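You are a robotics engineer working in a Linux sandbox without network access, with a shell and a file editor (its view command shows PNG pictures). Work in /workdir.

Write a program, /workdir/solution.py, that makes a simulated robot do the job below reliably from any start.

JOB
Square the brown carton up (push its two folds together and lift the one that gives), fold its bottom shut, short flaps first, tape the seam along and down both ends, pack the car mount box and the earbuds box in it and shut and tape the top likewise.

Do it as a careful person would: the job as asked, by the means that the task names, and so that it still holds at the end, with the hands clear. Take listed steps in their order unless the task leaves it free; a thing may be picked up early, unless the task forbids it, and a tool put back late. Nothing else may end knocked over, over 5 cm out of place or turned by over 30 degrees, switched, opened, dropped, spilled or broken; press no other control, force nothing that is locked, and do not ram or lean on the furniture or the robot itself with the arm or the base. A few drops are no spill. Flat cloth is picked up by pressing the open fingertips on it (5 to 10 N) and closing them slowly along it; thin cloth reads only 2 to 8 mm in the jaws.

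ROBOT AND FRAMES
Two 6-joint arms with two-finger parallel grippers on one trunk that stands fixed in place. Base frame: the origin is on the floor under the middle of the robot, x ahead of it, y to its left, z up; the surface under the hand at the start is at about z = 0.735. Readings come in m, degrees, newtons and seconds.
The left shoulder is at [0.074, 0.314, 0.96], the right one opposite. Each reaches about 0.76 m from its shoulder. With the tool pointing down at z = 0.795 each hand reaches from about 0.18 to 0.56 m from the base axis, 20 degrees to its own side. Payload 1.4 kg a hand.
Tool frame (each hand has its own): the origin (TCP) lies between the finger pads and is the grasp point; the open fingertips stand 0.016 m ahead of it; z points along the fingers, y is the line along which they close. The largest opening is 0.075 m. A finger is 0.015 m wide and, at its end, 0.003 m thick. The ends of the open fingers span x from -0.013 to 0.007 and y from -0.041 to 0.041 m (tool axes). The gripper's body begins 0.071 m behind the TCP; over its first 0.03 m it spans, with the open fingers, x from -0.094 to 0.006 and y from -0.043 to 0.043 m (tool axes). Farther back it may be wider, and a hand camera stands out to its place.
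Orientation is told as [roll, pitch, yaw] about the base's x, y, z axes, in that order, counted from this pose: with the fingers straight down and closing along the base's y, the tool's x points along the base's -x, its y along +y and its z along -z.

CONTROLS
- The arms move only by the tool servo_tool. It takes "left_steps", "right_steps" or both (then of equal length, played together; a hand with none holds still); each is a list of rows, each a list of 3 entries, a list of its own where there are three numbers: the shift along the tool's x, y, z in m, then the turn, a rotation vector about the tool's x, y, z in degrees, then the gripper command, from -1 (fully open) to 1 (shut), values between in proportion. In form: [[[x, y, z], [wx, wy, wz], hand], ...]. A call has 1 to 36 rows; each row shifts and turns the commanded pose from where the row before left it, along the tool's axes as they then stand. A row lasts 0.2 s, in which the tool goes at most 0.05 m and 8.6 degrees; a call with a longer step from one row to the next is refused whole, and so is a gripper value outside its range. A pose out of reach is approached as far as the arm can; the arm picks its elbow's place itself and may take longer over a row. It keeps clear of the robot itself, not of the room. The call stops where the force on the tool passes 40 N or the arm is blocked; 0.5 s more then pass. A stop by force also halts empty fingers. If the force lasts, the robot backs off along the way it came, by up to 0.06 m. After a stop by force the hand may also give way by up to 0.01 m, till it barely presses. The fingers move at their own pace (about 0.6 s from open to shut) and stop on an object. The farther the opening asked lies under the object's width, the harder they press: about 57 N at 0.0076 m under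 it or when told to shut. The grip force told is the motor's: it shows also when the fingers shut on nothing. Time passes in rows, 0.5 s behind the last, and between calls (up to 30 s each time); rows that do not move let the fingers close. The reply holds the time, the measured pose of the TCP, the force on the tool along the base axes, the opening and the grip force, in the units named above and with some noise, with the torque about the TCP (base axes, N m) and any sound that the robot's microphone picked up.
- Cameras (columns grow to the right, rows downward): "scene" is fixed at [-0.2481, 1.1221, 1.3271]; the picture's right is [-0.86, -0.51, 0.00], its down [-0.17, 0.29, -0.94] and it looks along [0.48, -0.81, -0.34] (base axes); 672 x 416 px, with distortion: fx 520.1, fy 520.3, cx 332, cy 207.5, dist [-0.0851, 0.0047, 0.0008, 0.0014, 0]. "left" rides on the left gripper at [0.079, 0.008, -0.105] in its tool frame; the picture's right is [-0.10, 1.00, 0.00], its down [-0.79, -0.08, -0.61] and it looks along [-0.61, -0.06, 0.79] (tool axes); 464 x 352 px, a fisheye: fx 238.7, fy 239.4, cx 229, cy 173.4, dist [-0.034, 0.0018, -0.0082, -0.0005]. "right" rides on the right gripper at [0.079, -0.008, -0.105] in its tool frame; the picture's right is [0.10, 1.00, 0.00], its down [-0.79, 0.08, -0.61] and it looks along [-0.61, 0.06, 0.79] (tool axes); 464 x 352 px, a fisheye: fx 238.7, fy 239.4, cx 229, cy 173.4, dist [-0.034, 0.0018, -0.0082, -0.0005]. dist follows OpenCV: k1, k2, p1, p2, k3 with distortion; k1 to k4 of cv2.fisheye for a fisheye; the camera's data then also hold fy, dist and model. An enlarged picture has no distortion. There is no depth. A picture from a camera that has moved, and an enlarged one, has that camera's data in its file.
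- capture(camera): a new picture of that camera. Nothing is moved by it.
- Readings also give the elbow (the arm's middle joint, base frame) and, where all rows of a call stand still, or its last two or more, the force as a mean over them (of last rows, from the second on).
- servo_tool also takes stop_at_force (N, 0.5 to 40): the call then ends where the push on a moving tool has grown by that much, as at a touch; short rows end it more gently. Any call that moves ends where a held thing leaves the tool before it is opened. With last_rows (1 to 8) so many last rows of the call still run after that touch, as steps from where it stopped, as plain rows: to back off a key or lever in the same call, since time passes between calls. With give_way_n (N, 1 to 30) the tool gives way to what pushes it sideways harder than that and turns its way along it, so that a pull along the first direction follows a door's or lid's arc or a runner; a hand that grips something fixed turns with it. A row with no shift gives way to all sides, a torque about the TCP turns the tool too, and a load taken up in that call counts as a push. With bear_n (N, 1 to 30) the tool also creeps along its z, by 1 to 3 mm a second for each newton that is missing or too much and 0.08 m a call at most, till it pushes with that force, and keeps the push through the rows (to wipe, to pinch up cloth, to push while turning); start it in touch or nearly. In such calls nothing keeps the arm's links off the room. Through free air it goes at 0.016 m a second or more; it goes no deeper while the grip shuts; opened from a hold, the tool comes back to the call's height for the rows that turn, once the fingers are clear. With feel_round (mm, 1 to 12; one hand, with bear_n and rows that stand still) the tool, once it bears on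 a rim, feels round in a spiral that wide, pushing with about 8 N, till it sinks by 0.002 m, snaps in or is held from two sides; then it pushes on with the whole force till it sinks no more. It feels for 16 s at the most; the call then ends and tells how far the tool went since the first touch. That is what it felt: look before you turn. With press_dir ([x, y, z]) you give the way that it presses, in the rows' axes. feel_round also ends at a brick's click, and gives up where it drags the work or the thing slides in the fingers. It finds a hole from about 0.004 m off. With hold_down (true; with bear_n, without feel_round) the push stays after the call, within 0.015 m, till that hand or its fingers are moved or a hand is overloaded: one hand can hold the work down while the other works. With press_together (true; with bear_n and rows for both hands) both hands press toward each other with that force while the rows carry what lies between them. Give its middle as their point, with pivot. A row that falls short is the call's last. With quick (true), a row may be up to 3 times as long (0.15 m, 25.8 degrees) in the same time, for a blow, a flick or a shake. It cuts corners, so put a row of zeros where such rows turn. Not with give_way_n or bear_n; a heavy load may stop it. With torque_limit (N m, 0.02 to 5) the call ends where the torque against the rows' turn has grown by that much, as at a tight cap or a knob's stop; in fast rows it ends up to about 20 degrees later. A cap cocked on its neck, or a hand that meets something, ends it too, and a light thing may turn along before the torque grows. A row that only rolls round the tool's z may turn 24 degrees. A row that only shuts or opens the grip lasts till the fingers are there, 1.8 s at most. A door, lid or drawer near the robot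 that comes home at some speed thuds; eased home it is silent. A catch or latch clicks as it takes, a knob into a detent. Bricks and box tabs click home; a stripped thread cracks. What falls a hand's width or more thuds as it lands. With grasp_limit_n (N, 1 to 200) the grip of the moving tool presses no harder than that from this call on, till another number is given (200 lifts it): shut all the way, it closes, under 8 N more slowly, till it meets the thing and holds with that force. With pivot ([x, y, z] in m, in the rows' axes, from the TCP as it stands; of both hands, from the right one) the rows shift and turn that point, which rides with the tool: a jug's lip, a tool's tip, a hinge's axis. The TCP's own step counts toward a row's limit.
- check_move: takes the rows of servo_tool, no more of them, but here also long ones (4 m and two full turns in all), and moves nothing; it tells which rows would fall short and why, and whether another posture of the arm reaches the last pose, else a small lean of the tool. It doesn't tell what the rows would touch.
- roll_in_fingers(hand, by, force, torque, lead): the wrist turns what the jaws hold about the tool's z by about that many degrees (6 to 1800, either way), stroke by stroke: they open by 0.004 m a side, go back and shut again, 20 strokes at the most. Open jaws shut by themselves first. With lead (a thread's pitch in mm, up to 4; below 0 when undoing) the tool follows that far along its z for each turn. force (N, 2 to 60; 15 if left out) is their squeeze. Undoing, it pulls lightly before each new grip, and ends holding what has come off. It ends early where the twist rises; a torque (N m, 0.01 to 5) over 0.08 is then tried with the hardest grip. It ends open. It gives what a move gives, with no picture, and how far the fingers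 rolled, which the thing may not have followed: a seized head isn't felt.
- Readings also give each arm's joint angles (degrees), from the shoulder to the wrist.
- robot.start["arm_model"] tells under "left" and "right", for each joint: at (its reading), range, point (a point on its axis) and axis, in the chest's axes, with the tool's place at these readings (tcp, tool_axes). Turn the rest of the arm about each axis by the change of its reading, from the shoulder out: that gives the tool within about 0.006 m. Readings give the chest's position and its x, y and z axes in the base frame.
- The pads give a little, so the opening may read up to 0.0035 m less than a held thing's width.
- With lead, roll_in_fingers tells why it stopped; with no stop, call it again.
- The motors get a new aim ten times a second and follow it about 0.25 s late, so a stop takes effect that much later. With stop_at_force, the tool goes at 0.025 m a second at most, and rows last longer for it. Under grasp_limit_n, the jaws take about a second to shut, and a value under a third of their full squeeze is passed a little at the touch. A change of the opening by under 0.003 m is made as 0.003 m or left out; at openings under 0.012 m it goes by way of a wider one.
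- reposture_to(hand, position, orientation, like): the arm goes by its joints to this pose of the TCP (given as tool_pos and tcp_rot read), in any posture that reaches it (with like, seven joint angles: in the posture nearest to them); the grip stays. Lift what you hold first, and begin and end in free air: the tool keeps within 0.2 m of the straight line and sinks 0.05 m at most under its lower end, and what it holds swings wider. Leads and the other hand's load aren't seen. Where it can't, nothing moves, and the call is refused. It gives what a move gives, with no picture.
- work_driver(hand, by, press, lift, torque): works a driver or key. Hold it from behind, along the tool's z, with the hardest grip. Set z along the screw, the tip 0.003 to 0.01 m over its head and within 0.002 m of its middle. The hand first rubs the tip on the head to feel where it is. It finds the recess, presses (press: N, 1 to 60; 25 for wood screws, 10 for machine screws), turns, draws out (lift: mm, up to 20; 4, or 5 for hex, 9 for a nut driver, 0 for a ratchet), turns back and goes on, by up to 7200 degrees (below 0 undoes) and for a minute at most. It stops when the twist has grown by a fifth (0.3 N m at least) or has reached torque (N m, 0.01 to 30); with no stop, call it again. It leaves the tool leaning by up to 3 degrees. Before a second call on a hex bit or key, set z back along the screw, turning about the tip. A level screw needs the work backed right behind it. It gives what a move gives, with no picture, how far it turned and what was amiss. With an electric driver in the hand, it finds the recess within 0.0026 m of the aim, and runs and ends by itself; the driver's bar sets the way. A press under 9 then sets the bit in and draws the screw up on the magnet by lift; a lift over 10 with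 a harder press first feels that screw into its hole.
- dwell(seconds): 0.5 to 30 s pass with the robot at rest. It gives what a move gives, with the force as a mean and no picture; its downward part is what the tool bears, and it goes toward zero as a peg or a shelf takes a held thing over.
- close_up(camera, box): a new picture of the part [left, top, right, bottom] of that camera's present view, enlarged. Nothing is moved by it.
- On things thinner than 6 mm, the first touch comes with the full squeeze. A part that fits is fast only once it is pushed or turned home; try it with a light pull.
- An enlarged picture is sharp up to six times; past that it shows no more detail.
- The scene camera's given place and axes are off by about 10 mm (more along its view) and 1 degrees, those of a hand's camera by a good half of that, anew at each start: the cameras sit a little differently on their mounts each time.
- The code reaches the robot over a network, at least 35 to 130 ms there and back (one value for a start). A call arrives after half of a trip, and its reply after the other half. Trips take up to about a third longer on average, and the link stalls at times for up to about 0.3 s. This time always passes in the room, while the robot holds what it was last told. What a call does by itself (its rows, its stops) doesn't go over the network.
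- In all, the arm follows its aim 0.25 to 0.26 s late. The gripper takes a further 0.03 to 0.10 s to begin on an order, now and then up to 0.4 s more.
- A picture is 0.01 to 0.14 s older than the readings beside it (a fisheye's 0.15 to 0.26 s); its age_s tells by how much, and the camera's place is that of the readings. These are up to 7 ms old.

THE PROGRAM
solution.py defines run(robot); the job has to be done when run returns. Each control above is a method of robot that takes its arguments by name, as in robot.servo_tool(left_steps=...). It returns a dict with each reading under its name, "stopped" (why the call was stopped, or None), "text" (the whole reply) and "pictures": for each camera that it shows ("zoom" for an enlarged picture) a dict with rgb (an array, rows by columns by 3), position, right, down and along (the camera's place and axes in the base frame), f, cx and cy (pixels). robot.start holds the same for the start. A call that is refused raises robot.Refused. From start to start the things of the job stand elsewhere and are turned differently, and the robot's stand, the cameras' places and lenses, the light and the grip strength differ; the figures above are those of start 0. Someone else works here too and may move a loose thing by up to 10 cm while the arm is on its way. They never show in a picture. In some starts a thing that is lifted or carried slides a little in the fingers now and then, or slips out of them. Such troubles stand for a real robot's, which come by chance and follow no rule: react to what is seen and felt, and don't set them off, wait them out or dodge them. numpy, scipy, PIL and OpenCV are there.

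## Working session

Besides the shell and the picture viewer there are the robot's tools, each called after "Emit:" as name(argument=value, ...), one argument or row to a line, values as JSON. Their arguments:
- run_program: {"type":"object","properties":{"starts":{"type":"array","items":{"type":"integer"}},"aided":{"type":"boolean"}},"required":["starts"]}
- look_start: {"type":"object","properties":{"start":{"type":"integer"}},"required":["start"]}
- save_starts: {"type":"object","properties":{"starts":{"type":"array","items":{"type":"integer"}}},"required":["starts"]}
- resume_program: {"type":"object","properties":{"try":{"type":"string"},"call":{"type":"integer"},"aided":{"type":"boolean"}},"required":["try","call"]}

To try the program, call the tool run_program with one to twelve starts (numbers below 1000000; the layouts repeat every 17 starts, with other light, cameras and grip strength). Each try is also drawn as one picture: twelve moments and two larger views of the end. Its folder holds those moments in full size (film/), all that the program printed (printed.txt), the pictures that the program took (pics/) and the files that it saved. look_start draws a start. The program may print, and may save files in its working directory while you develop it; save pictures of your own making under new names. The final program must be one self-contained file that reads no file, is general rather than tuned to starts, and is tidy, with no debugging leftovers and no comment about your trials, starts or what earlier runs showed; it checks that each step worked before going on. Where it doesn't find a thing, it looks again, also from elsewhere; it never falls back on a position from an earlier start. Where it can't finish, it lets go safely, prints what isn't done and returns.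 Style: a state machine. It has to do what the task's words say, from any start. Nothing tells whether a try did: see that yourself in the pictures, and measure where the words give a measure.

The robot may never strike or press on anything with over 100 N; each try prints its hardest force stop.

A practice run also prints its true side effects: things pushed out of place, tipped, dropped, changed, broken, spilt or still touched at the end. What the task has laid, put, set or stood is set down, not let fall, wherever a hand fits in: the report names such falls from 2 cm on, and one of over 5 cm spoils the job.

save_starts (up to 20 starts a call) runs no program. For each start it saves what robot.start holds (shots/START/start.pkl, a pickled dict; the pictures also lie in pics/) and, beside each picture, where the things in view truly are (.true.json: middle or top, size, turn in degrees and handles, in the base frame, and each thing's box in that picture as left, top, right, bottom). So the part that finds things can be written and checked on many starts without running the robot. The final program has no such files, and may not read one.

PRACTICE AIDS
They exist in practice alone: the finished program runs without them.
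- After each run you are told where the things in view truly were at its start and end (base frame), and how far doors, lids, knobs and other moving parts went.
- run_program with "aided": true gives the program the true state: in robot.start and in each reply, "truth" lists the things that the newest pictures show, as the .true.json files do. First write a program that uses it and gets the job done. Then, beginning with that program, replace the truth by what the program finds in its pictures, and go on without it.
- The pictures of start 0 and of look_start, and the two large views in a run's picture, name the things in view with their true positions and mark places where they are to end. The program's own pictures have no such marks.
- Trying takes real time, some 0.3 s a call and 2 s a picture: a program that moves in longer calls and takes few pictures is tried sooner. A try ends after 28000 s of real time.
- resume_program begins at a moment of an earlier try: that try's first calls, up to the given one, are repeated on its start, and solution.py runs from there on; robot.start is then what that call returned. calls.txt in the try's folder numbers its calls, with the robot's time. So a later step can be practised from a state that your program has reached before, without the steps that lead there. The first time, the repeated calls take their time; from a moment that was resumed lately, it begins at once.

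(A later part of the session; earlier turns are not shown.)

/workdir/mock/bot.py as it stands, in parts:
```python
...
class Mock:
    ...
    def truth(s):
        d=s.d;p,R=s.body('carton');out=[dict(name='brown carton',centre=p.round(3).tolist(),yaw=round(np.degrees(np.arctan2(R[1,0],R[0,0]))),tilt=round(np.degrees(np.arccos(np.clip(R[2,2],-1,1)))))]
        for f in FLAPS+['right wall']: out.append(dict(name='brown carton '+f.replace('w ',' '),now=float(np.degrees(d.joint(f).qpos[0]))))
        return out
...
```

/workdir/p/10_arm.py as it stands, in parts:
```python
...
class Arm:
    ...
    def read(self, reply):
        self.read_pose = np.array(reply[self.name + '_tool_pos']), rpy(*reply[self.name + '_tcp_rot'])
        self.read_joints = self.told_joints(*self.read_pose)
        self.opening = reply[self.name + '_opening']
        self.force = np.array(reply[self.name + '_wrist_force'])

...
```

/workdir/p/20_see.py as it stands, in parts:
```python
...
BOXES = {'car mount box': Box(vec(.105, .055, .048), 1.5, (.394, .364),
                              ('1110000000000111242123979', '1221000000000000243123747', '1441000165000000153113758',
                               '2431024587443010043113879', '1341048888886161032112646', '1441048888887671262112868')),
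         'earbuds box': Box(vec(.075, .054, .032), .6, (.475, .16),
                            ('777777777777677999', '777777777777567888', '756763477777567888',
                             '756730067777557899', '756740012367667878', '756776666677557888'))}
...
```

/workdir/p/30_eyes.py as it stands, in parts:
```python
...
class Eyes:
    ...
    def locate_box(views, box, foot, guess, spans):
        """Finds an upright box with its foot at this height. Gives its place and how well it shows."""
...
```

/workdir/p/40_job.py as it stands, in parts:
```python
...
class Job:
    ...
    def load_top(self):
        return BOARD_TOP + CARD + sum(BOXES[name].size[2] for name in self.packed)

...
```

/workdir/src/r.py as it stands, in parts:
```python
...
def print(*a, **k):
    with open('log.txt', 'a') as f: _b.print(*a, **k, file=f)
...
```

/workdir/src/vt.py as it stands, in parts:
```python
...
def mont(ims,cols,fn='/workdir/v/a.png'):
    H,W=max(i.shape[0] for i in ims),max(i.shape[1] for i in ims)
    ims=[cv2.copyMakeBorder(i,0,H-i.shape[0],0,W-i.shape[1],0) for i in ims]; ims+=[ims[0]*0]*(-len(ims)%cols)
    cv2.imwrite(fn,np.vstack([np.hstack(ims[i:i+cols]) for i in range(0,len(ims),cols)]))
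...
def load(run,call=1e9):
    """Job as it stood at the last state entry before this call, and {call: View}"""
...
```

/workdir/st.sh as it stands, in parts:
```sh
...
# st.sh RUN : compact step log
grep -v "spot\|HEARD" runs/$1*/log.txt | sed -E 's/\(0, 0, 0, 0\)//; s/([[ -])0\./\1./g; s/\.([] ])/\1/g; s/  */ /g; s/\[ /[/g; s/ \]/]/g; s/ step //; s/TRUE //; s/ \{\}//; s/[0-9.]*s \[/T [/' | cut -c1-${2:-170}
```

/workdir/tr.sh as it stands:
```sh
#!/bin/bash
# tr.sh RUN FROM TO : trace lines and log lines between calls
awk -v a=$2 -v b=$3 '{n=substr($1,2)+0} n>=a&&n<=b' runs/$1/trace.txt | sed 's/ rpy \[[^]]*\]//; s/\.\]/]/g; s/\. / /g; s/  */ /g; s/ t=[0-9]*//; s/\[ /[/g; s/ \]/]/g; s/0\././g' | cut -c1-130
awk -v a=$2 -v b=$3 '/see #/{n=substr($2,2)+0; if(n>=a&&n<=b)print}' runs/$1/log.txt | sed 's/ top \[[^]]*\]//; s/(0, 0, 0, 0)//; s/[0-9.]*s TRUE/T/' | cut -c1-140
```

```bash
cd /workdir && sed -n 250,600p p/40_job.py
```

```text
    def survey(self):
        views = []
        for pair in SURVEY:
            self.body.fly({arm: arm.posture(q, OPEN) for arm, q in zip(self.arms, pair)})
            views += [self.eyes.take(arm) for arm in self.arms]
        flat, self.board, quality = self.eyes.calibrate(views)
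        if quality < .5:
            raise Trouble('the flat carton and the board are not seen clearly')
        self.carton = Carton(*flat, 2.0, False, UNFOLDED, UNFOLDED)
        self.right.wall = self.board[1] - .6
        self.bench = vec(.435, np.clip(self.board[1], -.135, -.085) + .11, 0)
        for name in BOXES:
            self.places[name] = self.spot(name, views[0::2], (.42, .17, 0), (.25, .3, 175))
        self.places[GUN] = self.spot(GUN, views[1::2], (.38, -.56, 10), (.2, .27, 60))
        return 'make_room'

    def outline(self, name, place, margin):
        corners = grid(ZERO, np.r_[BOXES[name].size[:2] / 2 + margin, 0], np.r_[BOXES[name].size[:2] / 2 + margin, 1])
        return moved(corners, np.array([place]))[0]

    def in_the_way(self, name, place, margin=0):
        x, y, _ = (self.outline(name, place, margin) - self.bench).T
        return ((abs(x) < .16) & (y < .2)).any()

    def box_ease(self, name, place, back, pitch):
        return max(self.left.ease(hold, backed(hold, .11)) for hold in self.box_holds(name, place, back, pitch))

    def packable(self, name, place):
        return self.box_ease(name, place, *PACKING[name][:2])

    def parking_place(self, name):
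        """The nearest level, free place out of the way from which a box can be packed, and the hand's
        pitch for taking it there."""
        now = self.places[name]
        pitches = {pitch: self.box_ease(name, now, 0, pitch) for pitch in (15, 0, -12, -24, -36)}
        wanted = min(8, max(pitches.values()))
        for place in sorted(grid((.4, .27, 15), (.2, .21, 75), (.02, .01, 30)), key=lambda place: norm((place - now)[:2])):
            if (np.ptp(self.floor(self.outline(name, place, .008))) == 0 and not self.in_the_way(name, place, .01)
                    and all(norm((place - self.places[other])[:2]) > .125 for other in {*BOXES} - {name, *self.packed})
                    and self.packable(name, place) > 8):
                ease, pitch = max((min(ease, self.box_ease(name, place, 0, pitch)), pitch) for pitch, ease in pitches.items())
                if ease >= wanted:
                    return place, pitch
        raise Trouble(f'there is no room for the {name}')

    def park(self, name):
        """Moves a box aside if it would be hit, or could not be taken as packing needs."""
        arm = self.left
        if self.in_the_way(name, self.places[name]) or self.packable(name, self.places[name]) < 4:
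            place, pitch = self.parking_place(name)
            self.pick(arm, name, lambda place: self.box_holds(name, place, 0, pitch))
            self.shift(arm, max((place, place + (0, 0, 180)), key=lambda way: arm.ease(self.resting(arm, way))))

    def make_room(self):
        names = [name for name in BOXES if name not in self.packed]
        for name in names:
            if self.places[name] is None:
                self.places[name] = self.search(self.left, name)
        for name in names:
            self.park(name)
        return 'pack' if self.ends_taped else 'place_flat'

    def slide(self, step, handle, height):
        """Two fingertips press on the carton, `handle` to either side of its middle, and slide it
        by a step (x, y, yaw)."""
        carton = self.carton
        middle = level(carton.centre) + UP * height

        def spot(arm, share):
            return middle + vec(*step[:2], 0) * share + turn(UP * step[2] * share) @ handle * arm.side

        def finger(arm, share, force=0, drag=0):
            ahead = unit(spot(arm, share + .01) - spot(arm, share))
            return arm.pointing(spot(arm, share), push=ahead * drag - UP * force)

        self.body.fly({arm: raised(finger(arm, 0), .06) for arm in self.arms})
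        self.body.move({arm: [finger(arm, 0), finger(arm, 0, 5)] for arm in self.arms}, .1)
        self.body.move({arm: [finger(arm, share, 5, 3.6) for share in np.linspace(0, 1, 7)] for arm in self.arms}, .07)
        self.body.insist([{arm: finger(arm, 1, 5, 3.6) for arm in self.arms}], .04)
        self.body.move({arm: [finger(arm, 1, force) for force in (5, 3.5, 2, 1, 0)] + [raised(finger(arm, 1), .06)]
                        for arm in self.arms})
        self.carton = Carton(*(step + carton[:3]), *carton[3:])

    def place_flat(self):
        """Slides the flat carton to where both hands reach it well."""
        for _ in range(7):
            flat = self.find_carton()
            step = vec(self.bench[0], self.bench[1] - .11, -90) - flat[:3]
            if (abs(step) < (.018, .02, 7)).all():
                return 'square'
            if abs(step[2]) > 20:       # its corners swing wide, and must stay clear of what is behind the board
                step[0] = min(step[0], self.board[0] + .025 - flat.x)
            step *= min(1, 45 / (abs(step[2]) + 1), .15 / norm(step[:2]))
            way = heading(90 - step[2] / 2)
            self.slide(step, way / max(abs(way @ flat.left) / .165, abs(way @ flat.away) / .1, 1 / .145), BOARD_TOP + .012)
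        raise Trouble('the flat carton does not slide into place')

    # ------------------------------------------------------------ states: squaring up

    def square(self):
        """Pushes the two folds together and lifts the right one, till the walls lean the other way.
        They only give when pushed at the height of their hinges. With the hands resting on the
        board, the fingers' lean and gap put a tip just there."""
        carton, left, right = self.carton, self.left, self.right
        u, yaw = carton.left, carton.yaw + 90

        def finger(arm, p, push=ZERO, lean=40):
            return Goal(p, rpy(-lean, 0, yaw), SHUT, push) if arm is left else Goal(p, rpy(35, 0, yaw), gap(.01), push)

        def diagonal(shear):
            """From the left fold to the right one."""
            return UP * WIDTH * sin(shear) - u * (LENGTH + WIDTH * cos(shear))

        def squeeze(reach, force, lean=40):
            push = unit(reach) * force
            return {left: finger(left, stop, level(push) * .8 - UP * 3, lean), right: finger(right, stop + reach, -push)}

        def span():
            return norm(left.pose()[0] - right.pose()[0])

        first = diagonal(carton.shear)
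        beside = {arm: level(carton.centre - (first / 2 - u * off) * arm.side) + UP * BOARD_TOP
                  for arm, off in ((left, .018), (right, .026))}
        self.body.fly({arm: finger(arm, p + UP * (.075 + first[2])) for arm, p in beside.items()})
        self.body.move({arm: finger(arm, p + UP * .02) for arm, p in beside.items()})
        self.body.move({arm: finger(arm, p - UP * .002, -UP * 3) for arm, p in beside.items()}, .03)
        stop, start = left.pose()[0] - UP * .002, right.pose()[0] + UP * max(0, first[2] - .016)
        self.body.move({left: finger(left, stop, -u * 2 - UP * 3),
                        right: [finger(right, start + UP * .002), finger(right, start + UP * .002 + u * .04, u)]}, .04)
        start = vec(*right.pose()[0][:2], start[2])
        self.body.move({right: [finger(right, start, u * force - UP * 3 * (first[2] < .016)) for force in (1, 4)]}, .04)
        stop, shut = vec(*left.pose()[0][:2], stop[2]), span()
        for force in (6, 7.5, 9, 11, 13, 15.5, 18, 21):
            tilt = max(min(force * 2.5 - 9, 15), atan2(first[2], -first @ u))
            self.body.move(squeeze((UP * sin(tilt) - u * cos(tilt)) * shut, force), .05)
            if span() < shut - .012 - force * .0006:
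                break
        else:
            self.body.move(in_turn(*[squeeze(unit(first) * shut, force) for force in (7, 0)]), .05)
            raise Trouble('the carton does not open')
        self.body.move(in_turn(*[squeeze(diagonal(shear), force, lean) for shear, force, lean in (
            (50, 9, 40), (70, 7, 40), (90, 6, 44), (105, 5, 51), (120, 5, 58)) if shear > carton.shear + 15]), .07)
        self.body.wait(10)
        self.body.move(in_turn(squeeze(diagonal(100), 2, 58), squeeze(diagonal(80) * 1.07, 0, 58)), .08)
        self.body.move({left: Goal(stop + u * .08 + UP * .14, rpy(-40, -10, yaw)),
                        right: finger(right, stop + diagonal(75) + UP * .09)})
        x, y, _ = stop - u * .005 + diagonal(70) / 2
        self.carton = carton._replace(x=x, y=y, shear=70)
        return 'ease_creases'

    def ease_creases(self):
        """Leans the walls far over for a while, so that they spring back to square."""
        carton = self.find_carton(*[self.carton._replace(shear=shear) for shear in (80, 65, 50)])
        u, arm = carton.left, self.right
        floor = carton.centre - WIDTH / 2 * (UP * sin(carton.shear) - u * cos(carton.shear))

        def finger(angle, force, lift=0):
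            p = floor - u * (.03 + WIDTH * cos(angle)) + UP * (WIDTH * sin(angle) + CARD + lift)
            return Goal(p, rpy(15, -12, carton.yaw + 90), SHUT, -UP * force)

        self.body.fly({self.left: self.left.posture(REST), arm: finger(carton.shear, 0, .05)})
        self.body.move({arm: [finger(carton.shear, 0), finger(carton.shear, 4), finger(100, 4.5),
                              finger(117, 4.5), finger(137, 6)]}, .06)
        self.body.wait(15)
        self.body.move({arm: [finger(115, 1.5), finger(100, 0), finger(90, 0, .015)]}, .04)
        self.body.move({arm: finger(90, 0, .07)})
        x, y, _ = floor
        carton = self.find_carton(*[carton._replace(x=x, y=y, shear=shear) for shear in (90, 75, 55)])
        if carton.shear < 85:
            raise Trouble('the carton does not stay square')
        return 'tip_up'

    def tip_up(self):
        """Pinches the upper flap on the robot's side and stands the carton on its other end."""
        carton, arm = self.carton, self.right
        shut, foot = carton.near == FOLDED, self.bench[0] - .09
        depth, hang, aside = (HEIGHT / 2 + CARD, 60, .005) if shut else (HEIGHT / 2 + FLAP, 50, self.bench[1] - .035)

        def pinch(tilt, edge, bend, lift, grip, swing=40, short=0):
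            """`edge` is where the lower edge of the other end stands."""
            axes = turn(UP * (carton.yaw + 90) * (1 - tilt / 90)) @ turn(Y * tilt)
            centre = vec(edge, carton.y if tilt < 46 else aside - short * (not shut), BOARD_TOP + lift) + turn(Y * tilt) @ vec(-depth, 0, .078)
            way, normal = axes @ vec(-cos(bend), 0, -sin(bend)), axes @ vec(-sin(bend), 0, cos(bend))
            return Goal(centre + axes @ vec(-.051, 0, .0765) + way * .048,
                        frame(-way * cos(swing) + axes[:, 1] * sin(swing), y=-normal), grip, at=ZERO)

        edge = carton.x + depth
        hold = pinch(0, edge, -22, -.004, OPEN, 30)
        behind = hold._replace(p=hold.p - hold.R[:, 2] * .06)
        self.body.fly({self.left: self.left.posture(REST), arm: raised(behind, .05)})
        self.body.move({arm: raised(behind, -.02)})
        self.body.move({arm: [raised(hold, -.012), hold]}, .075)
        self.body.grip(arm, SHUT, 5)
        self.body.move({arm: [pinch(20, edge - .025, -18, -.005, SHUT), pinch(45, foot + .08, -15, .004, SHUT),
                              pinch(hang, foot, -15, .006, SHUT, short=.02), pinch(hang, foot, -15, -.018, SHUT, short=.02),
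                              pinch(72, foot, -5, -.016, SHUT)]}, .07)
        self.body.grip(arm, .45, 3)
        upright = pinch(92, foot, 12, -.005, .45)
        self.body.move({arm: [pinch(82, foot, 5, -.005, .45), upright]}, .05)
        self.body.grip(arm, OPEN, 3)
        self.body.move({arm: upright._replace(p=upright.p - upright.R[:, 2] * .08 + UP * .01, grip=OPEN)})
        standing = Carton(self.bench[0], aside + .025, -90, 94, True, UNFOLDED, carton.near)
        if not self.find_carton(standing, carton).standing:
            raise Trouble('the carton did not come to stand')
        return 'pack' if shut else 'true_up'

    def true_up(self):
        """In standing up, the carton goes out of square. The left hand pinches the near flap while
        the right one pushes the right end till it is square again."""
        carton, left, right = self.aligned(), self.left, self.right

        def side(shear):
            """From the near wall to the far one."""
            return WIDTH * (carton.left * cos(shear) + carton.away * sin(shear))

        def finger(shear, off, force=0):
            p = near - carton.left * (HALF_LENGTH + off) + side(shear) * .78 + UP * .05
            return Goal(p, carton.leaning(right, 35, 20), SHUT, carton.left * force)

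        near = carton.top - side(carton.shear) / 2
        pinch = Goal(near + carton.left * .025 + UP * .052, carton.leaning(left, 30), OPEN, at=ZERO)
        clear = {left: backed(pinch, .065), right: raised(finger(carton.shear, .035), .05)}
        self.body.fly(clear)
        self.body.reach({left: pinch, right: finger(carton.shear, .03)})
        self.body.grip(left, SHUT, 5)
        self.body.move({right: [finger(carton.shear, .004), finger(87, .004, 1.5), finger(carton.shear, .03)]}, .04)
        self.body.grip(left, OPEN)
        self.body.move(clear)
        if self.find_carton(carton._replace(shear=89)).shear > 94:
            raise Trouble('the standing carton does not stay square')
        return 'fold_short_flaps'

    # ------------------------------------------------------------ states: shutting an opening

    def fold_short_flaps(self):
        """Presses them far down into the carton, so that they spring back to level."""
        carton = self.aligned()

        def hinge(arm):
            return carton.left * arm.side * .112 - UP * .004, carton.left * arm.side

        def finger(arm, fold, moment=0, off=.006):
            p, normal = carton.on_flap(*hinge(arm), fold, .055, off)
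            inward = np.interp(fold, (0, 60, 110, 145), (35, 30, 20, 16))
            return Goal(p, carton.leaning(arm, inward, np.interp(fold, (0, 110), (15, 10))), SHUT, -normal * moment / .055)

        def folds():
            return [carton.fold_at(*hinge(arm), arm.pose()[0]) for arm in self.arms]

        self.body.fly({arm: raised(finger(arm, 0, off=.035), .06) for arm in self.arms})
        self.body.move({arm: finger(arm, 0, off=.035) for arm in self.arms})
        self.body.move({arm: [finger(arm, 0)] + [finger(arm, fold, .35) for fold in (20, 45, 70, 90)]
                        for arm in self.arms}, .06)
        if min(folds()) > 60:
            self.body.move({arm: [finger(arm, fold, .35) for fold in (110, 128, 143)] for arm in self.arms}, .06)
            self.body.wait(10)
        deepest = min(folds())
        self.body.move({arm: [finger(arm, fold, off=off) for fold, off in ((135, .006), (110, .01), (85, .02), (60, .04))
                              if fold < deepest] + [raised(finger(arm, 0, off=.02), .06)] for arm in self.arms}, .12)
        if deepest < 135:
            self.find_carton(*[carton._replace(near=(0, fold, 0, fold)) for fold in (0, 30, 60)])
            raise Trouble('the short flaps do not go down')
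        self.find_carton(carton._replace(near=SHORT_IN, shear=92))
        return 'fold_long_flaps'

    def fold_long_flaps(self):
        """The right hand draws the far flap down while the left one braces the carton, and then
        holds the carton by that flap while the left one pushes the near flap down."""
        carton, left, right = self.aligned(), self.left, self.right

        def hinge(arm):
            return -carton.away * arm.side * .0765, -carton.away * arm.side

        def finger(arm, fold, force=0, off=.005):
            p, normal = carton.on_flap(*hinge(arm), fold, np.interp(fold, (0, 40, 90), (.059, .064, .06)), off)
            forward = np.interp(fold, (0, 90), (22, 4) if arm is right else (-10, 0))
            return Goal(p + carton.left * arm.side * .022, carton.leaning(arm, 45, forward), SHUT, -normal * force)

        def brace(push, off=.004):
            p = carton.on_flap(*hinge(left), 0, -.008, off)[0]
            return Goal(p - carton.left * .03, carton.leaning(left, 38, 32), SHUT, -level(push))

        def anchor(push):
            return Goal(pinned, carton.leaning(right, 36), SHUT, -UP * 8.5 - level(push) * .75)

        def fold(arm, other, hold):
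            def stage(*flap):
                return {arm: finger(arm, *flap), other: hold(finger(arm, *flap).push)}

            self.body.move(stage(first[arm], 1), .06)
            self.body.insist([stage(angle, force) for angle, force in ((18, 6), (36, 6), (54, 6), (72, 7), (90, 9.5))
                              if angle > first[arm] + 5], .05)
            miss = arm.pose()[0] - finger(arm, 90).p
            return -.02 < miss[2] < .008 and norm(miss) < .035

        first = {right: carton.near[0], left: carton.near[2]}
        self.body.fly({left: raised(brace(ZERO, .045), .1), right: raised(finger(right, first[right], off=.035), .04)})
        self.body.reach({left: brace(ZERO, .025), right: finger(right, first[right], off=.03)})
        away = [brace(ZERO, .03), raised(brace(ZERO, .045), .1)]
        if fold(right, left, brace):
            pinned = right.pose()[0]
            self.body.move({left: [brace(ZERO, .03), finger(left, 0, off=.035), finger(left, first[left], off=.03)],
                            right: anchor(ZERO)})
            if fold(left, right, anchor):
                self.body.wait(8)
            away = [finger(left, 70, off=.01), raised(finger(left, 50, off=.035), .05)]
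        self.body.move({left: away, right: [finger(right, 70, off=.01), raised(finger(right, 50, off=.035), .05)]}, .1)
        if min(self.find_long_flaps()) < 30:
            raise Trouble('the long flaps do not go down')
        return 'tape' if self.gun_home is not None else 'turn_gun'

    def find_long_flaps(self):
        folds = itertools.product((53, 32, 5), (97,), (53, 32, 5), (97,))
        return self.find_carton(*[self.carton._replace(near=near) for near in folds]).near[::2]

    def turn_gun(self):
        """The gun can only be taken the wrong way round where it lies, so it is first laid down turned."""
        self.rest(self.right)
        self.pick_gun(-1, (10, 20, 30, 40))
        if self.gun_home is None:
            self.gun_home = self.places[GUN]
        self.shift(self.right, GUN_REST)
        self.rest(self.right)
        return 'tape'

    def holding(self, lift, force, opening):
        """The left hand's open fingers on the two long flaps."""
        carton = self.carton
        return Goal(carton.top + carton.left * .05 + UP * (.004 + lift), carton.leaning(self.left, 38), gap(opening),
                    -UP * force)

    def tape(self):
        """Runs a strip up the right end and along the seam, while the left hand holds the flaps down."""
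        carton, (left, right) = self.aligned(), self.arms
        self.body.fly({left: backed(self.holding(.06, 0, .07), .04)})
        self.body.move({left: [self.holding(.05, 0, .07), self.holding(.03, 0, .07), self.holding(.015, 6, .06),
                               self.holding(0, 15, .045)]}, .07)
        if left.pose()[0][2] > carton.top[2] + .016:
            raise Trouble('the long flaps do not lie down')
        self.find_carton(carton._replace(near=FOLDED), arms=[right])
        self.rest(right)
        self.pick_gun(1, [25])
        self.body.move({right: raised(self.resting(right, self.places[GUN]), .1)})
        self.run_strip()
        self.lay_gun_down()
        self.find_carton(self.carton, self.carton._replace(near=SPRUNG))
        if not self.strip_shows():
            raise Trouble('the tape has not stuck')
        return self.after_taping()

    def after_taping(self):
```

```bash
cd /workdir && for s in 12 14 17 18 19 20 24 25 26 27 33; do echo "## $s: $(awk '/^== turn_over/{f=1} f&&/see #/{print; n++} n>=2{exit}' runs/093_start$s/log.txt | sed -E 's/ +see (#[0-9]+) q=([0-9.]+) \(([0-9.]+ [-0-9.]+) yaw ([-0-9]+) sh ([0-9]+) ([A-Za-z]+).*TRUE (\[[^]]*\]).*/\1 q\2 \3 y\4 \6 T\7/' | tr '\n' '|')"; done; ./tr.sh 093_start14 396 409; ./tr.sh 093_start30 112 141
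```

```text
## 12: #335 q0.65 0.455 0.016 y-89 ly T[0.465 0.017 0.82 ]|#347 q0.88 0.391 0.027 y-90 UP T[0.399 0.027 0.793]|
## 14: #332 q0.75 0.432 0.023 y-89 ly T[0.427 0.027 0.82 ]|#344 q0.83 0.384 0.025 y-91 UP T[0.378 0.027 0.793]|
## 17: #355 q0.67 0.449 0.025 y-92 ly T[0.442 0.031 0.82 ]|#367 q0.68 0.386 0.027 y-90 UP T[0.377 0.032 0.793]|
## 18: #306 q0.82 0.449 0.024 y-90 ly T[0.464 0.03  0.82 ]|#318 q0.74 0.386 0.026 y-90 UP T[0.399 0.032 0.793]|
## 19: #289 q0.77 0.441 0.019 y-89 ly T[0.451 0.014 0.82 ]|#301 q0.71 0.384 0.016 y-91 UP T[0.393 0.014 0.793]|
## 20: #359 q0.80 0.439 0.022 y-88 ly T[0.444 0.021 0.82 ]|#371 q0.85 0.385 0.018 y-89 UP T[0.388 0.02  0.793]|
## 24: #285 q0.72 0.437 0.021 y-92 ly T[0.447 0.02  0.82 ]|#297 q0.80 0.383 0.024 y-91 UP T[0.393 0.022 0.793]|
## 25: #378 q0.79 0.444 0.017 y-90 ly T[0.444 0.027 0.82 ]|#390 q0.63 0.385 0.031 y-87 UP T[0.388 0.035 0.793]|
## 26: #307 q0.78 0.444 0.023 y-91 ly T[0.444 0.019 0.82 ]|#319 q0.86 0.381 0.021 y-90 UP T[0.381 0.018 0.793]|
## 27: #328 q0.61 0.437 0.021 y-86 ly T[0.447 0.02  0.82 ]|#340 q0.83 0.389 0.019 y-90 UP T[0.396 0.018 0.793]|
## 33: #305 q0.78 0.444 0.025 y-89 ly T[0.44  0.026 0.82 ]|#317 q0.73 0.381 0.020 y-90 UP T[0.376 0.021 0.793]|
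#396 let_go:1135 l n=3 p [.371 .028 .796] err [-1 2 3] rot [-0 -0 0] F [0 -1 4] o .053 L9/1
#397 let_go:1138 l n=1 p [.371 .028 .796] err [-1 2 3] rot [-0 -0 -0] F [-0 -0 6] o .053 L13/1
#398 let_go:1139 l n=4 p [.371 .028 .792] err [-1 3 -0] rot [-0 0 -0] F [-1 -0 2] o .075 L10/1
#399 pack:1688 l n=7 p [.35 .028 .961] err [2 2 1] rot [-0 0 0] F [-2 2 -2] o .070 L10/1
#400 look:982 l n=9 p [.258 .251 1.096] err [2 3 -1] rot [-0 0 -0] F [3 -2 3] o .075 L4/0
#400 look:982 r n=9 p [.257 -.193 1.099] err [1 -1 1] rot [1 -1 0] F [-0 -1 -2] o .075 L4/0
#403 rest:1171 r n=9 p [.323 -.305 .975] err [1 -3 -0] rot [-0 0 -0] F [-3 0 -0] o .075 L6/1
#404 holds:1034 l n=6 p [.384 .048 .96] err [1 3 -0] rot [-0 1 -0] F [-2 5 -1] o .075 L7/1
#406 rest:1171 l n=13 p [.342 .305 .972] err [-0 2 -2] rot [-0 0 -0] F [-0 -0 -1] o .075 L6/0
#407 twist:1629 l n=9 p [.283 .101 .952] err [-0 5 0] rot [-0 0 -0] F [1 -0 1] o .000 L5/1
#407 twist:1629 r n=9 p [.506 -.065 .841] err [16 -19 41] rot [1 -2 -1] F [-2 -9 16] o .000 L51/3
#408 twist:1630 l n=2 p [.282 .101 .897] err [-1 5 0] rot [-0 0 0] F [1 -1 2] o .000 L5/0
#408 twist:1630 r n=2 p [.572 -.058 .842] err [82 -11 97] rot [5 -16 -4] F [6 -10 21] o .000 L132/18
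#409 lift_clear:1716 l n=1 p [.282 .105 .895] err [-1 5 -2] rot [0 0 0] F [1 -2 -0] o .012 L4/0
  see #402 q=0.81 (0.383 0.025 yaw -91 sh 89 UP ) T [0.378 0.026 0.793] yaw 89 wall 90 {'kb': 91, 'fb': 91, 'lb': 98, 'rb': 100}
#112 true_up:1399 l n=5 p [.348 -.016 .969] err [-0 -1 -1] rot [0 0 0] F [2 -1 2] o .003 L5/0
#113 true_up:1400 r n=13 p [.48 -.185 .97] err [-2 -0 2] rot [0 -0 0] F [-4 1 -3] o .000 L4/0
#114 true_up:1401 l n=4 p [.348 -.015 .968] err [0 -1 -2] rot [0 -0 0] F [-0 0 0] o .075 L5/0
#115 true_up:1402 l n=3 p [.345 .017 1.029] err [0 -1 2] rot [-0 -0 0] F [2 -3 0] o .075 L8/1
#115 true_up:1402 r n=3 p [.481 -.189 1.018] err [-2 1 -0] rot [0 -0 0] F [-4 1 -2] o .000 L3/0
#116 look:982 l n=6 p [.316 .149 1.133] err [0 -1 0] rot [0 -0 0] F [-5 4 -4] o .075 L3/0
#116 look:982 r n=6 p [.313 -.234 1.133] err [-2 -2 0] rot [0 -1 -0] F [4 0 2] o .075 L6/0
#119 fold_short_flaps:1424 l n=6 p [.411 .118 1.029] err [-0 -1 0] rot [0 -0 -0] F [4 -2 2] o .000 L3/1
#119 fold_short_flaps:1424 r n=6 p [.442 -.174 1.027] err [-2 -1 -2] rot [0 -0 0] F [-1 1 1] o .000 L4/0
#120 fold_short_flaps:1425 l n=3 p [.412 .12 .969] err [1 1 -0] rot [0 -0 0] F [3 -2 1] o .000 L3/0
#120 fold_short_flaps:1425 r n=3 p [.443 -.174 .966] err [-1 -1 -3] rot [0 0 -0] F [4 0 2] o .000 L7/1
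#121 fold_short_flaps:1426 l n=11 p [.42 .025 .915] err [-2 -5 -5] rot [-0 1 -1] F [2 -2 4] o .000 L32/7
#121 fold_short_flaps:1426 r n=11 p [.43 -.085 .911] err [-4 -1 -9] rot [-0 1 0] F [-3 -1 4] o .000 L21/4
#122 fold_short_flaps:1429 l n=6 p [.411 .064 .861] err [-9 18 -13] rot [4 3 1] F [-2 -2 1] o .000 L30/6
#122 fold_short_flaps:1429 r n=6 p [.425 -.122 .859] err [-10 -21 -15] rot [-4 3 -2] F [0 5 4] o .000 L21/4
#124 fold_short_flaps:1432 l n=11 p [.412 .105 1.027] err [-1 0 -2] rot [0 0 0] F [-0 -1 -2] o .000 L8/1
#124 fold_short_flaps:1432 r n=11 p [.44 -.158 1.027] err [-1 0 -2] rot [-0 0 -0] F [1 1 -1] o .000 L11/1
#125 look:982 l n=6 p [.318 .163 1.134] err [1 -1 1] rot [0 0 -0] F [-4 3 -5] o .075 L2/0
#125 look:982 r n=6 p [.315 -.219 1.134] err [-2 -1 1] rot [0 -1 -0] F [-1 -1 -1] o .075 L6/0
#128 fold_long_flaps:1471 l n=7 p [.307 -.069 1.009] err [0 0 -1] rot [-0 0 0] F [2 -4 1] o .000 L5/1
#128 fold_long_flaps:1471 r n=7 p [.537 -.036 1.016] err [-0 -1 -1] rot [-0 -0 -0] F [-0 -0 1] o .000 L5/0
#129 fold_long_flaps:1472 l n=4 p [.327 -.066 .91] err [0 1 0] rot [0 -0 -0] F [-0 -0 2] o .000 L6/0
#129 fold_long_flaps:1472 r n=4 p [.532 -.037 .978] err [-1 -1 1] rot [0 -0 -0] F [4 2 2] o .000 L8/1
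#130 fold:1464 r n=3 p [.512 -.037 .983] err [5 2 6] rot [1 -2 0] F [6 0 2] o .000 L13/2
#130 fold:1464 l n=3 p [.347 -.066 .912] err [-1 -1 2] rot [-0 -0 -0] F [-4 2 -0] o .000 L9/1
#131 fold:1465 r n=2 p [.478 -.043 .974] err [-10 -2 -4] rot [-0 2 0] F [11 1 3] o .000 L41/10
#131 fold:1465 l n=2 p [.351 -.063 .912] err [4 2 2] rot [0 -1 1] F [-9 2 -2] o .000 L35/7
#132 fold:1465 r n=2 p [.473 -.047 .971] err [3 -4 -1] rot [-1 -1 -0] F [9 1 4] o .000 L55/13
#132 fold:1465 l n=2 p [.349 -.064 .912] err [1 1 2] rot [0 -0 0] F [-5 0 1] o .000 L25/5
#133 fold:1465 r n=2 p [.464 -.047 .959] err [9 -3 0] rot [-0 -3 -0] F [7 -0 4] o .000 L61/14
#133 fold:1465 l n=2 p [.347 -.065 .911] err [0 0 1] rot [0 0 0] F [-4 2 1] o .000 L14/3
#134 fold:1465 r n=1 p [.446 -.047 .953] err [-8 -2 -6] rot [-0 2 0] F [4 -1 4] o .000 L52/13
#134 fold:1465 l n=1 p [.347 -.065 .911] err [0 0 1] rot [0 0 0] F [-5 2 -0] o .000 L15/3
#135 fold:1465 r n=2 p [.414 -.05 .914] err [-32 -4 -28] rot [-3 8 0] F [-0 -1 1] o .000 L20/5
#135 fold:1465 l n=2 p [.347 -.065 .911] err [0 0 1] rot [0 0 0] F [-1 1 0] o .000 L6/1
#136 fold:1465 r n=2 p [.412 -.058 .89] err [-31 -12 -33] rot [-5 8 -0] F [-5 -0 4] o .000 L16/2
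#136 fold:1465 l n=2 p [.345 -.066 .91] err [-2 -2 0] rot [0 0 -0] F [-0 1 2] o .000 L7/1
#137 fold_long_flaps:1481 l n=8 p [.307 -.069 1.01] err [0 0 -0] rot [-0 -0 -0] F [-1 1 -3] o .000 L9/0
#137 fold_long_flaps:1481 r n=8 p [.477 -.042 1.034] err [-0 0 -1] rot [0 0 -0] F [-7 -1 -4] o .000 L4/0
#138 look:982 l n=7 p [.313 .164 1.132] err [-0 -1 -1] rot [-1 1 -0] F [-1 1 -2] o .075 L3/1
#138 look:982 r n=7 p [.312 -.219 1.133] err [-2 -2 0] rot [0 -0 0] F [-2 -2 -1] o .075 L4/0
#141 lift_clear:1716 l n=1 p [.372 .057 1.055] err [-0 -0 1] rot [-0 0 0] F [-2 2 -2] o .075 L2/0
  see #118 q=0.88 (0.428 -0.027 yaw -84 sh 86 UP ) T [ 0.433 -0.031  0.867] yaw -85 wall 94 {'kb': 1, 'lt': 1, 'rb': 1}
  see #127 q=0.78 (0.424 -0.026 yaw -84 sh 90 UP (0, 97, 0, 97)) T [ 0.431 -0.028  0.867] yaw -85 wall 91 {'kb': 1, 'lb': 101, 'lt': 1, 'rb'
  see #140 q=0.66 (0.425 -0.035 yaw -85 sh 90 UP (32, 97, 5, 97)) T [ 0.435 -0.037  0.867] yaw -85 wall 90 {'kb': 38, 'kt': 2, 'ft': 1, 'lb'
```

```bash
cd /workdir && grep -E "print|holds|box" runs/093_start26/log.txt | tail -12 | cut -c1-150; cat > src/t1.py <<'E'
exec(open('/workdir/src/vt.py').read())
ims=[]
for run,calls in (('093_start20',(468,469)),('093_start26',(379,380)),('093_start33',(377,378)),('093_start14',(404,405,373,374)),('093_start27',(436,437))):
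    job,V=load(run,calls[0]-5); c=job.carton
    for k in calls:
        if k in V:
            name=list(BOXES)[len(job.packed)]; v=V[k]
            t0=time.time(); r=job.eyes.locate_box([v],BOXES[name],job.load_top(),c.top,(.08,.08))
            print(run,k,name,r,v.truth.get(name,{}).get('centre'),v.eye)
            ims.append(cv2.resize(np.ascontiguousarray(v.lens['rgb'][...,::-1]),None,fx=1.3,fy=1.3))
mont(ims,3)
E
python3 src/t1.py
```

```text
  spot #427 earbuds box None ([0.371, 0.019, 0.809], -89.0)
  spot #429 earbuds box None ([0.371, 0.019, 0.809], -89.0)
  spot #431 earbuds box None ([0.371, 0.019, 0.809], -89.0)
TROUBLE t=675 call 431 the earbuds box is not found
make_room: the earbuds box is not found
  spot #440 earbuds box None ([0.371, 0.019, 0.809], -89.0)
  spot #442 earbuds box None ([0.371, 0.019, 0.809], -89.0)
  spot #444 earbuds box None ([0.371, 0.019, 0.809], -89.0)
  spot #446 earbuds box None ([0.371, 0.019, 0.809], -89.0)
TROUBLE t=693 call 446 the earbuds box is not found
make_room: the earbuds box is not found
Not done: stuck at "make_room", with 2 of 4 seam ends taped and 1 of 2 boxes packed.
093_start20 469 earbuds box (array([  0.331,   0.028, 181.   ]), np.float64(0.3919635621123914)) [0.372, 0.022, 0.809] [0.349 0.115 1.062]
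093_start26 380 earbuds box (array([  0.452,   0.106, 185.   ]), np.float64(0.47967854142189026)) [0.371, 0.019, 0.809] [0.346 0.116 1.069]
093_start33 378 earbuds box (array([  0.455,   0.088, 180.   ]), np.float64(0.46042248606681824)) [0.365, 0.024, 0.809] [0.346 0.115 1.083]
093_start14 405 earbuds box (array([  0.459,   0.107, 183.   ]), np.float64(0.44678860902786255)) [0.362, 0.031, 0.809] [0.348 0.126 1.073]
093_start14 374 earbuds box (array([  0.46 ,   0.106, 183.   ]), np.float64(0.4376835823059082)) [0.508, 0.286, 0.751] [0.347 0.127 1.073]
093_start27 437 earbuds box (array([  0.341,   0.054, 181.   ]), np.float64(0.4735459089279175)) [0.38, 0.017, 0.809] [0.362 0.112 1.069]
```

View /workdir/v/a.png

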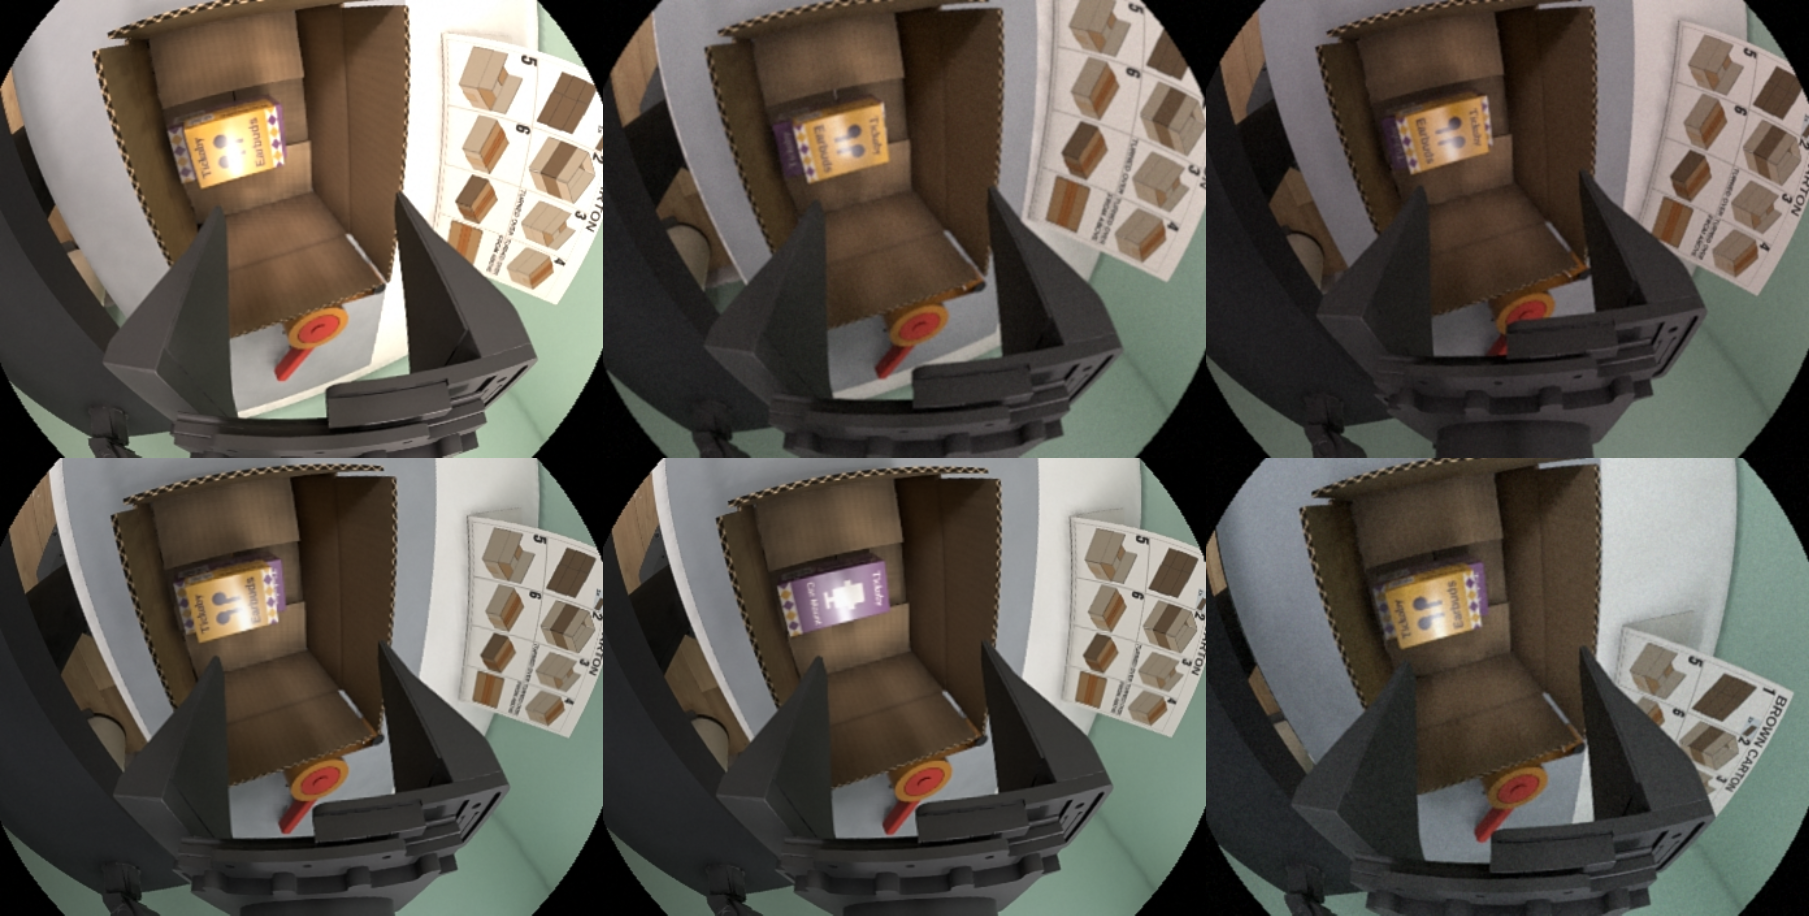

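```bash
cd /workdir && ./tr.sh 093_start30 150 160 | grep -v "look\| l n"; for s in 12 14 17 18 19 20 24 25 26 27 33; do echo "## $s $(grep -B3 -m1 '== fold_long' runs/093_start$s/log.txt | grep see | tail -1 | sed -E 's/.*q=[0-9.]+ \(([0-9.]+ [-0-9.]+ yaw [-0-9]+).*TRUE (\[[^]]*\]).*/\1 T\2/')"; grep " fold:1465 r" runs/093_start$s/trace.txt | awk '{print}' | sed -E 's/.* p \[([^]]*)\].*err \[([^]]*)\].*F \[([^]]*)\].*/\1 e\2/; s/\. / /g; s/\.$//; s/0\././g; s/  */ /g' | head -8 | tr '\n' '|'; echo; done
```

```text
#151 fold_long_flaps:1471 r n=7 p [.497 -.049 1.031] err [0 0 1] rot [0 0 -0] F [0 1 0] o .000 L4/0
#152 fold_long_flaps:1472 r n=4 p [.492 -.05 .988] err [-1 -1 1] rot [0 0 0] F [5 1 0] o .000 L7/1
#153 fold:1464 r n=3 p [.468 -.052 .974] err [-4 -1 -0] rot [0 1 0] F [4 1 3] o .000 L5/0
#154 fold:1465 r n=3 p [.415 -.065 .927] err [-39 -12 -32] rot [-4 11 -0] F [3 -0 2] o .000 L8/1
#155 fold:1465 r n=2 p [.414 -.07 .908] err [-31 -16 -34] rot [-6 9 -1] F [-2 -0 1] o .000 L7/0
#156 fold:1465 r n=2 p [.417 -.076 .881] err [-24 -22 -42] rot [-7 7 -1] F [-3 0 0] o .000 L9/1
#157 fold_long_flaps:1481 r n=8 p [.476 -.052 1.036] err [0 -0 1] rot [-0 -0 0] F [-6 -0 -1] o .000 L4/0
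  see #150 q=0.69 (0.423 -0.034 yaw -84 sh 91 UP (32, 97, 5, 97)) T [ 0.435 -0.037  0.867] yaw -85 wall 90 {'kb': 38, 'kt': 2, 'ft': 1, 'lb'
  see #160 q=0.61 (0.433 -0.037 yaw -82 sh 91 UP (32, 97, 5, 97)) T [ 0.442 -0.039  0.867] yaw -82 wall 87 {'kb': 37, 'kt': 2, 'lb': 101, 'l
## 12 0.427 -0.037 yaw -83 T[ 0.436 -0.035  0.867]
 .479 -.053 .977 e-12 -1 -1| .472 -.059 .973 e-1 -5 0| .471 -.06 .964 e13 -4 5| .461 -.059 .959 e 3 -3 -0| .436 -.059 .932 e-13 -2 -10| .44 -.06 .92 e-6 -3 -3| .439 -.058 .92 e-1 1 0| .444 -.058 .92 e 5 2 -0|
## 14 0.420 -0.025 yaw -86 T[ 0.413 -0.022  0.867]
 .474 -.044 .975 e-10 -2 -3| .467 -.048 .971 e 2 -4 -1| .457 -.047 .959 e 7 -2 -0| .428 -.048 .927 e-13 -2 -15| .434 -.049 .92 e-4 -3 -3| .431 -.048 .919 e-3 0 -1| .437 -.048 .919 e 3 1 -1| .44 -.048 .918 e 7 1 -1|
## 17 0.425 0.023 yaw -90 T[0.417 0.029 0.867]
 .477 -0 .975 e-10 -2 -3| .468 -.004 .972 e 0 -5 -1| .462 -.001 .962 e 9 -3 3|.45 0 .957 e-3 -1 -2|.436 .001 .927 e -8 -0 -14| .439 -0 .922 e-2 -1 -1| .436 -0 .922 e-3 0 -0|.442 0 .921 e 3 1 -1|
## 18 0.413 -0.023 yaw -88 T[ 0.428 -0.018  0.867]
 .464 -.043 .976 e-12 -0 -1| .458 -.046 .973 e 1 -3 1| .446 -.046 .957 e 3 -2 -2| .431 -.046 .935 e-3 -2 -7| .432 -.049 .919 e 1 -5 -4| .428 -.047 .919 e-3 2 -0| .432 -.048 .919 e 1 2 -0| .433 -.049 .919 e 2 1 -1|
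## 19 0.416 0.034 yaw -86 T[0.425 0.029 0.867]
.469 .015 .976 e-11 -1 -2|.461 .012 .972 e 1 -3 -0|.459 .014 .964 e13 0 5|.447 .011 .955 e 1 -3 -4|.427 .014 .932 e-11 1 -9|.427 .01 .92 e-7 -3 -3|.425 .013 .92 e-2 3 0|.432 .013 .92 e 5 3 -0|
## 20 0.426 -0.041 yaw -84 T[ 0.429 -0.041  0.867]
 .48 -.057 .974 e-10 -1 -4| .472 -.061 .971 e 1 -3 -2| .469 -.062 .962 e13 -2 3| .459 -.061 .959 e 2 -1 0| .439 -.062 .934 e-9 -1 -8| .436 -.063 .92 e-8 -2 -3| .434 -.062 .919 e-2 1 -1| .439 -.062 .919 e 3 1 -1|
## 24 0.439 0.023 yaw -85 T[0.448 0.021 0.867]
.492 .004 .975 e-11 -3 -3| .484 -0 .97 e 0 -5 -2| .478 -.001 .962 e 9 -5 3| .461 -.001 .955 e-8 -5 -4| .445 -.002 .921 e-15 -5 -20| .449 -.004 .919 e-8 -7 -4| .444 -.001 .919 e-4 2 0| .45 -.001 .919 e 1 3 -0|
## 25 0.420 -0.017 yaw -86 T[ 0.419 -0.01   0.867]
 .475 -.034 .975 e-9 -0 -3| .467 -.039 .971 e 2 -3 -1| .458 -.039 .961 e 7 -2 2| .427 -.038 .929 e-15 -0 -13| .431 -.039 .921 e-8 -1 -2| .427 -.037 .921 e-3 1 0| .433 -.037 .921 e2 2 0| .435 -.038 .92 e 4 1 -0|
## 26 0.421 0.023 yaw -87 T[0.42  0.02  0.867]
.472 .004 .975 e-12 0 -3| .463 -0 .971 e-2 -3 -1| .457 -.001 .961 e 7 -3 2| .431 -.001 .929 e-10 -3 -13| .435 -.004 .92 e-3 -6 -3| .431 -.002 .92 e-4 2 -0| .435 -.002 .92 e 1 2 -0| .438 -.003 .919 e 3 1 -1|
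## 27 0.416 -0.027 yaw -88 T[ 0.422 -0.025  0.867]
 .463 -.049 .974 e-16 -3 -4| .459 -.052 .973 e-0 -5 1| .457 -.053 .964 e12 -5 5| .446 -.05 .959 e 1 -3 0| .418 -.047 .931 e-18 1 -10| .423 -.05 .92 e-10 -2 -3| .42 -.048 .92 e-3 2 -0| .426 -.048 .921 e3 2 0|
## 33 0.419 -0.021 yaw -86 T[ 0.415 -0.02   0.867]
 .471 -.039 .976 e-12 -0 -2| .462 -.043 .971 e-1 -2 -1| .457 -.044 .962 e 8 -3 3| .431 -.046 .928 e -9 -4 -14| .436 -.047 .921 e-1 -5 -2| .432 -.046 .92 e-3 1 -1| .438 -.045 .92 e 2 2 -1| .439 -.046 .92 e 3 1 -1|
```

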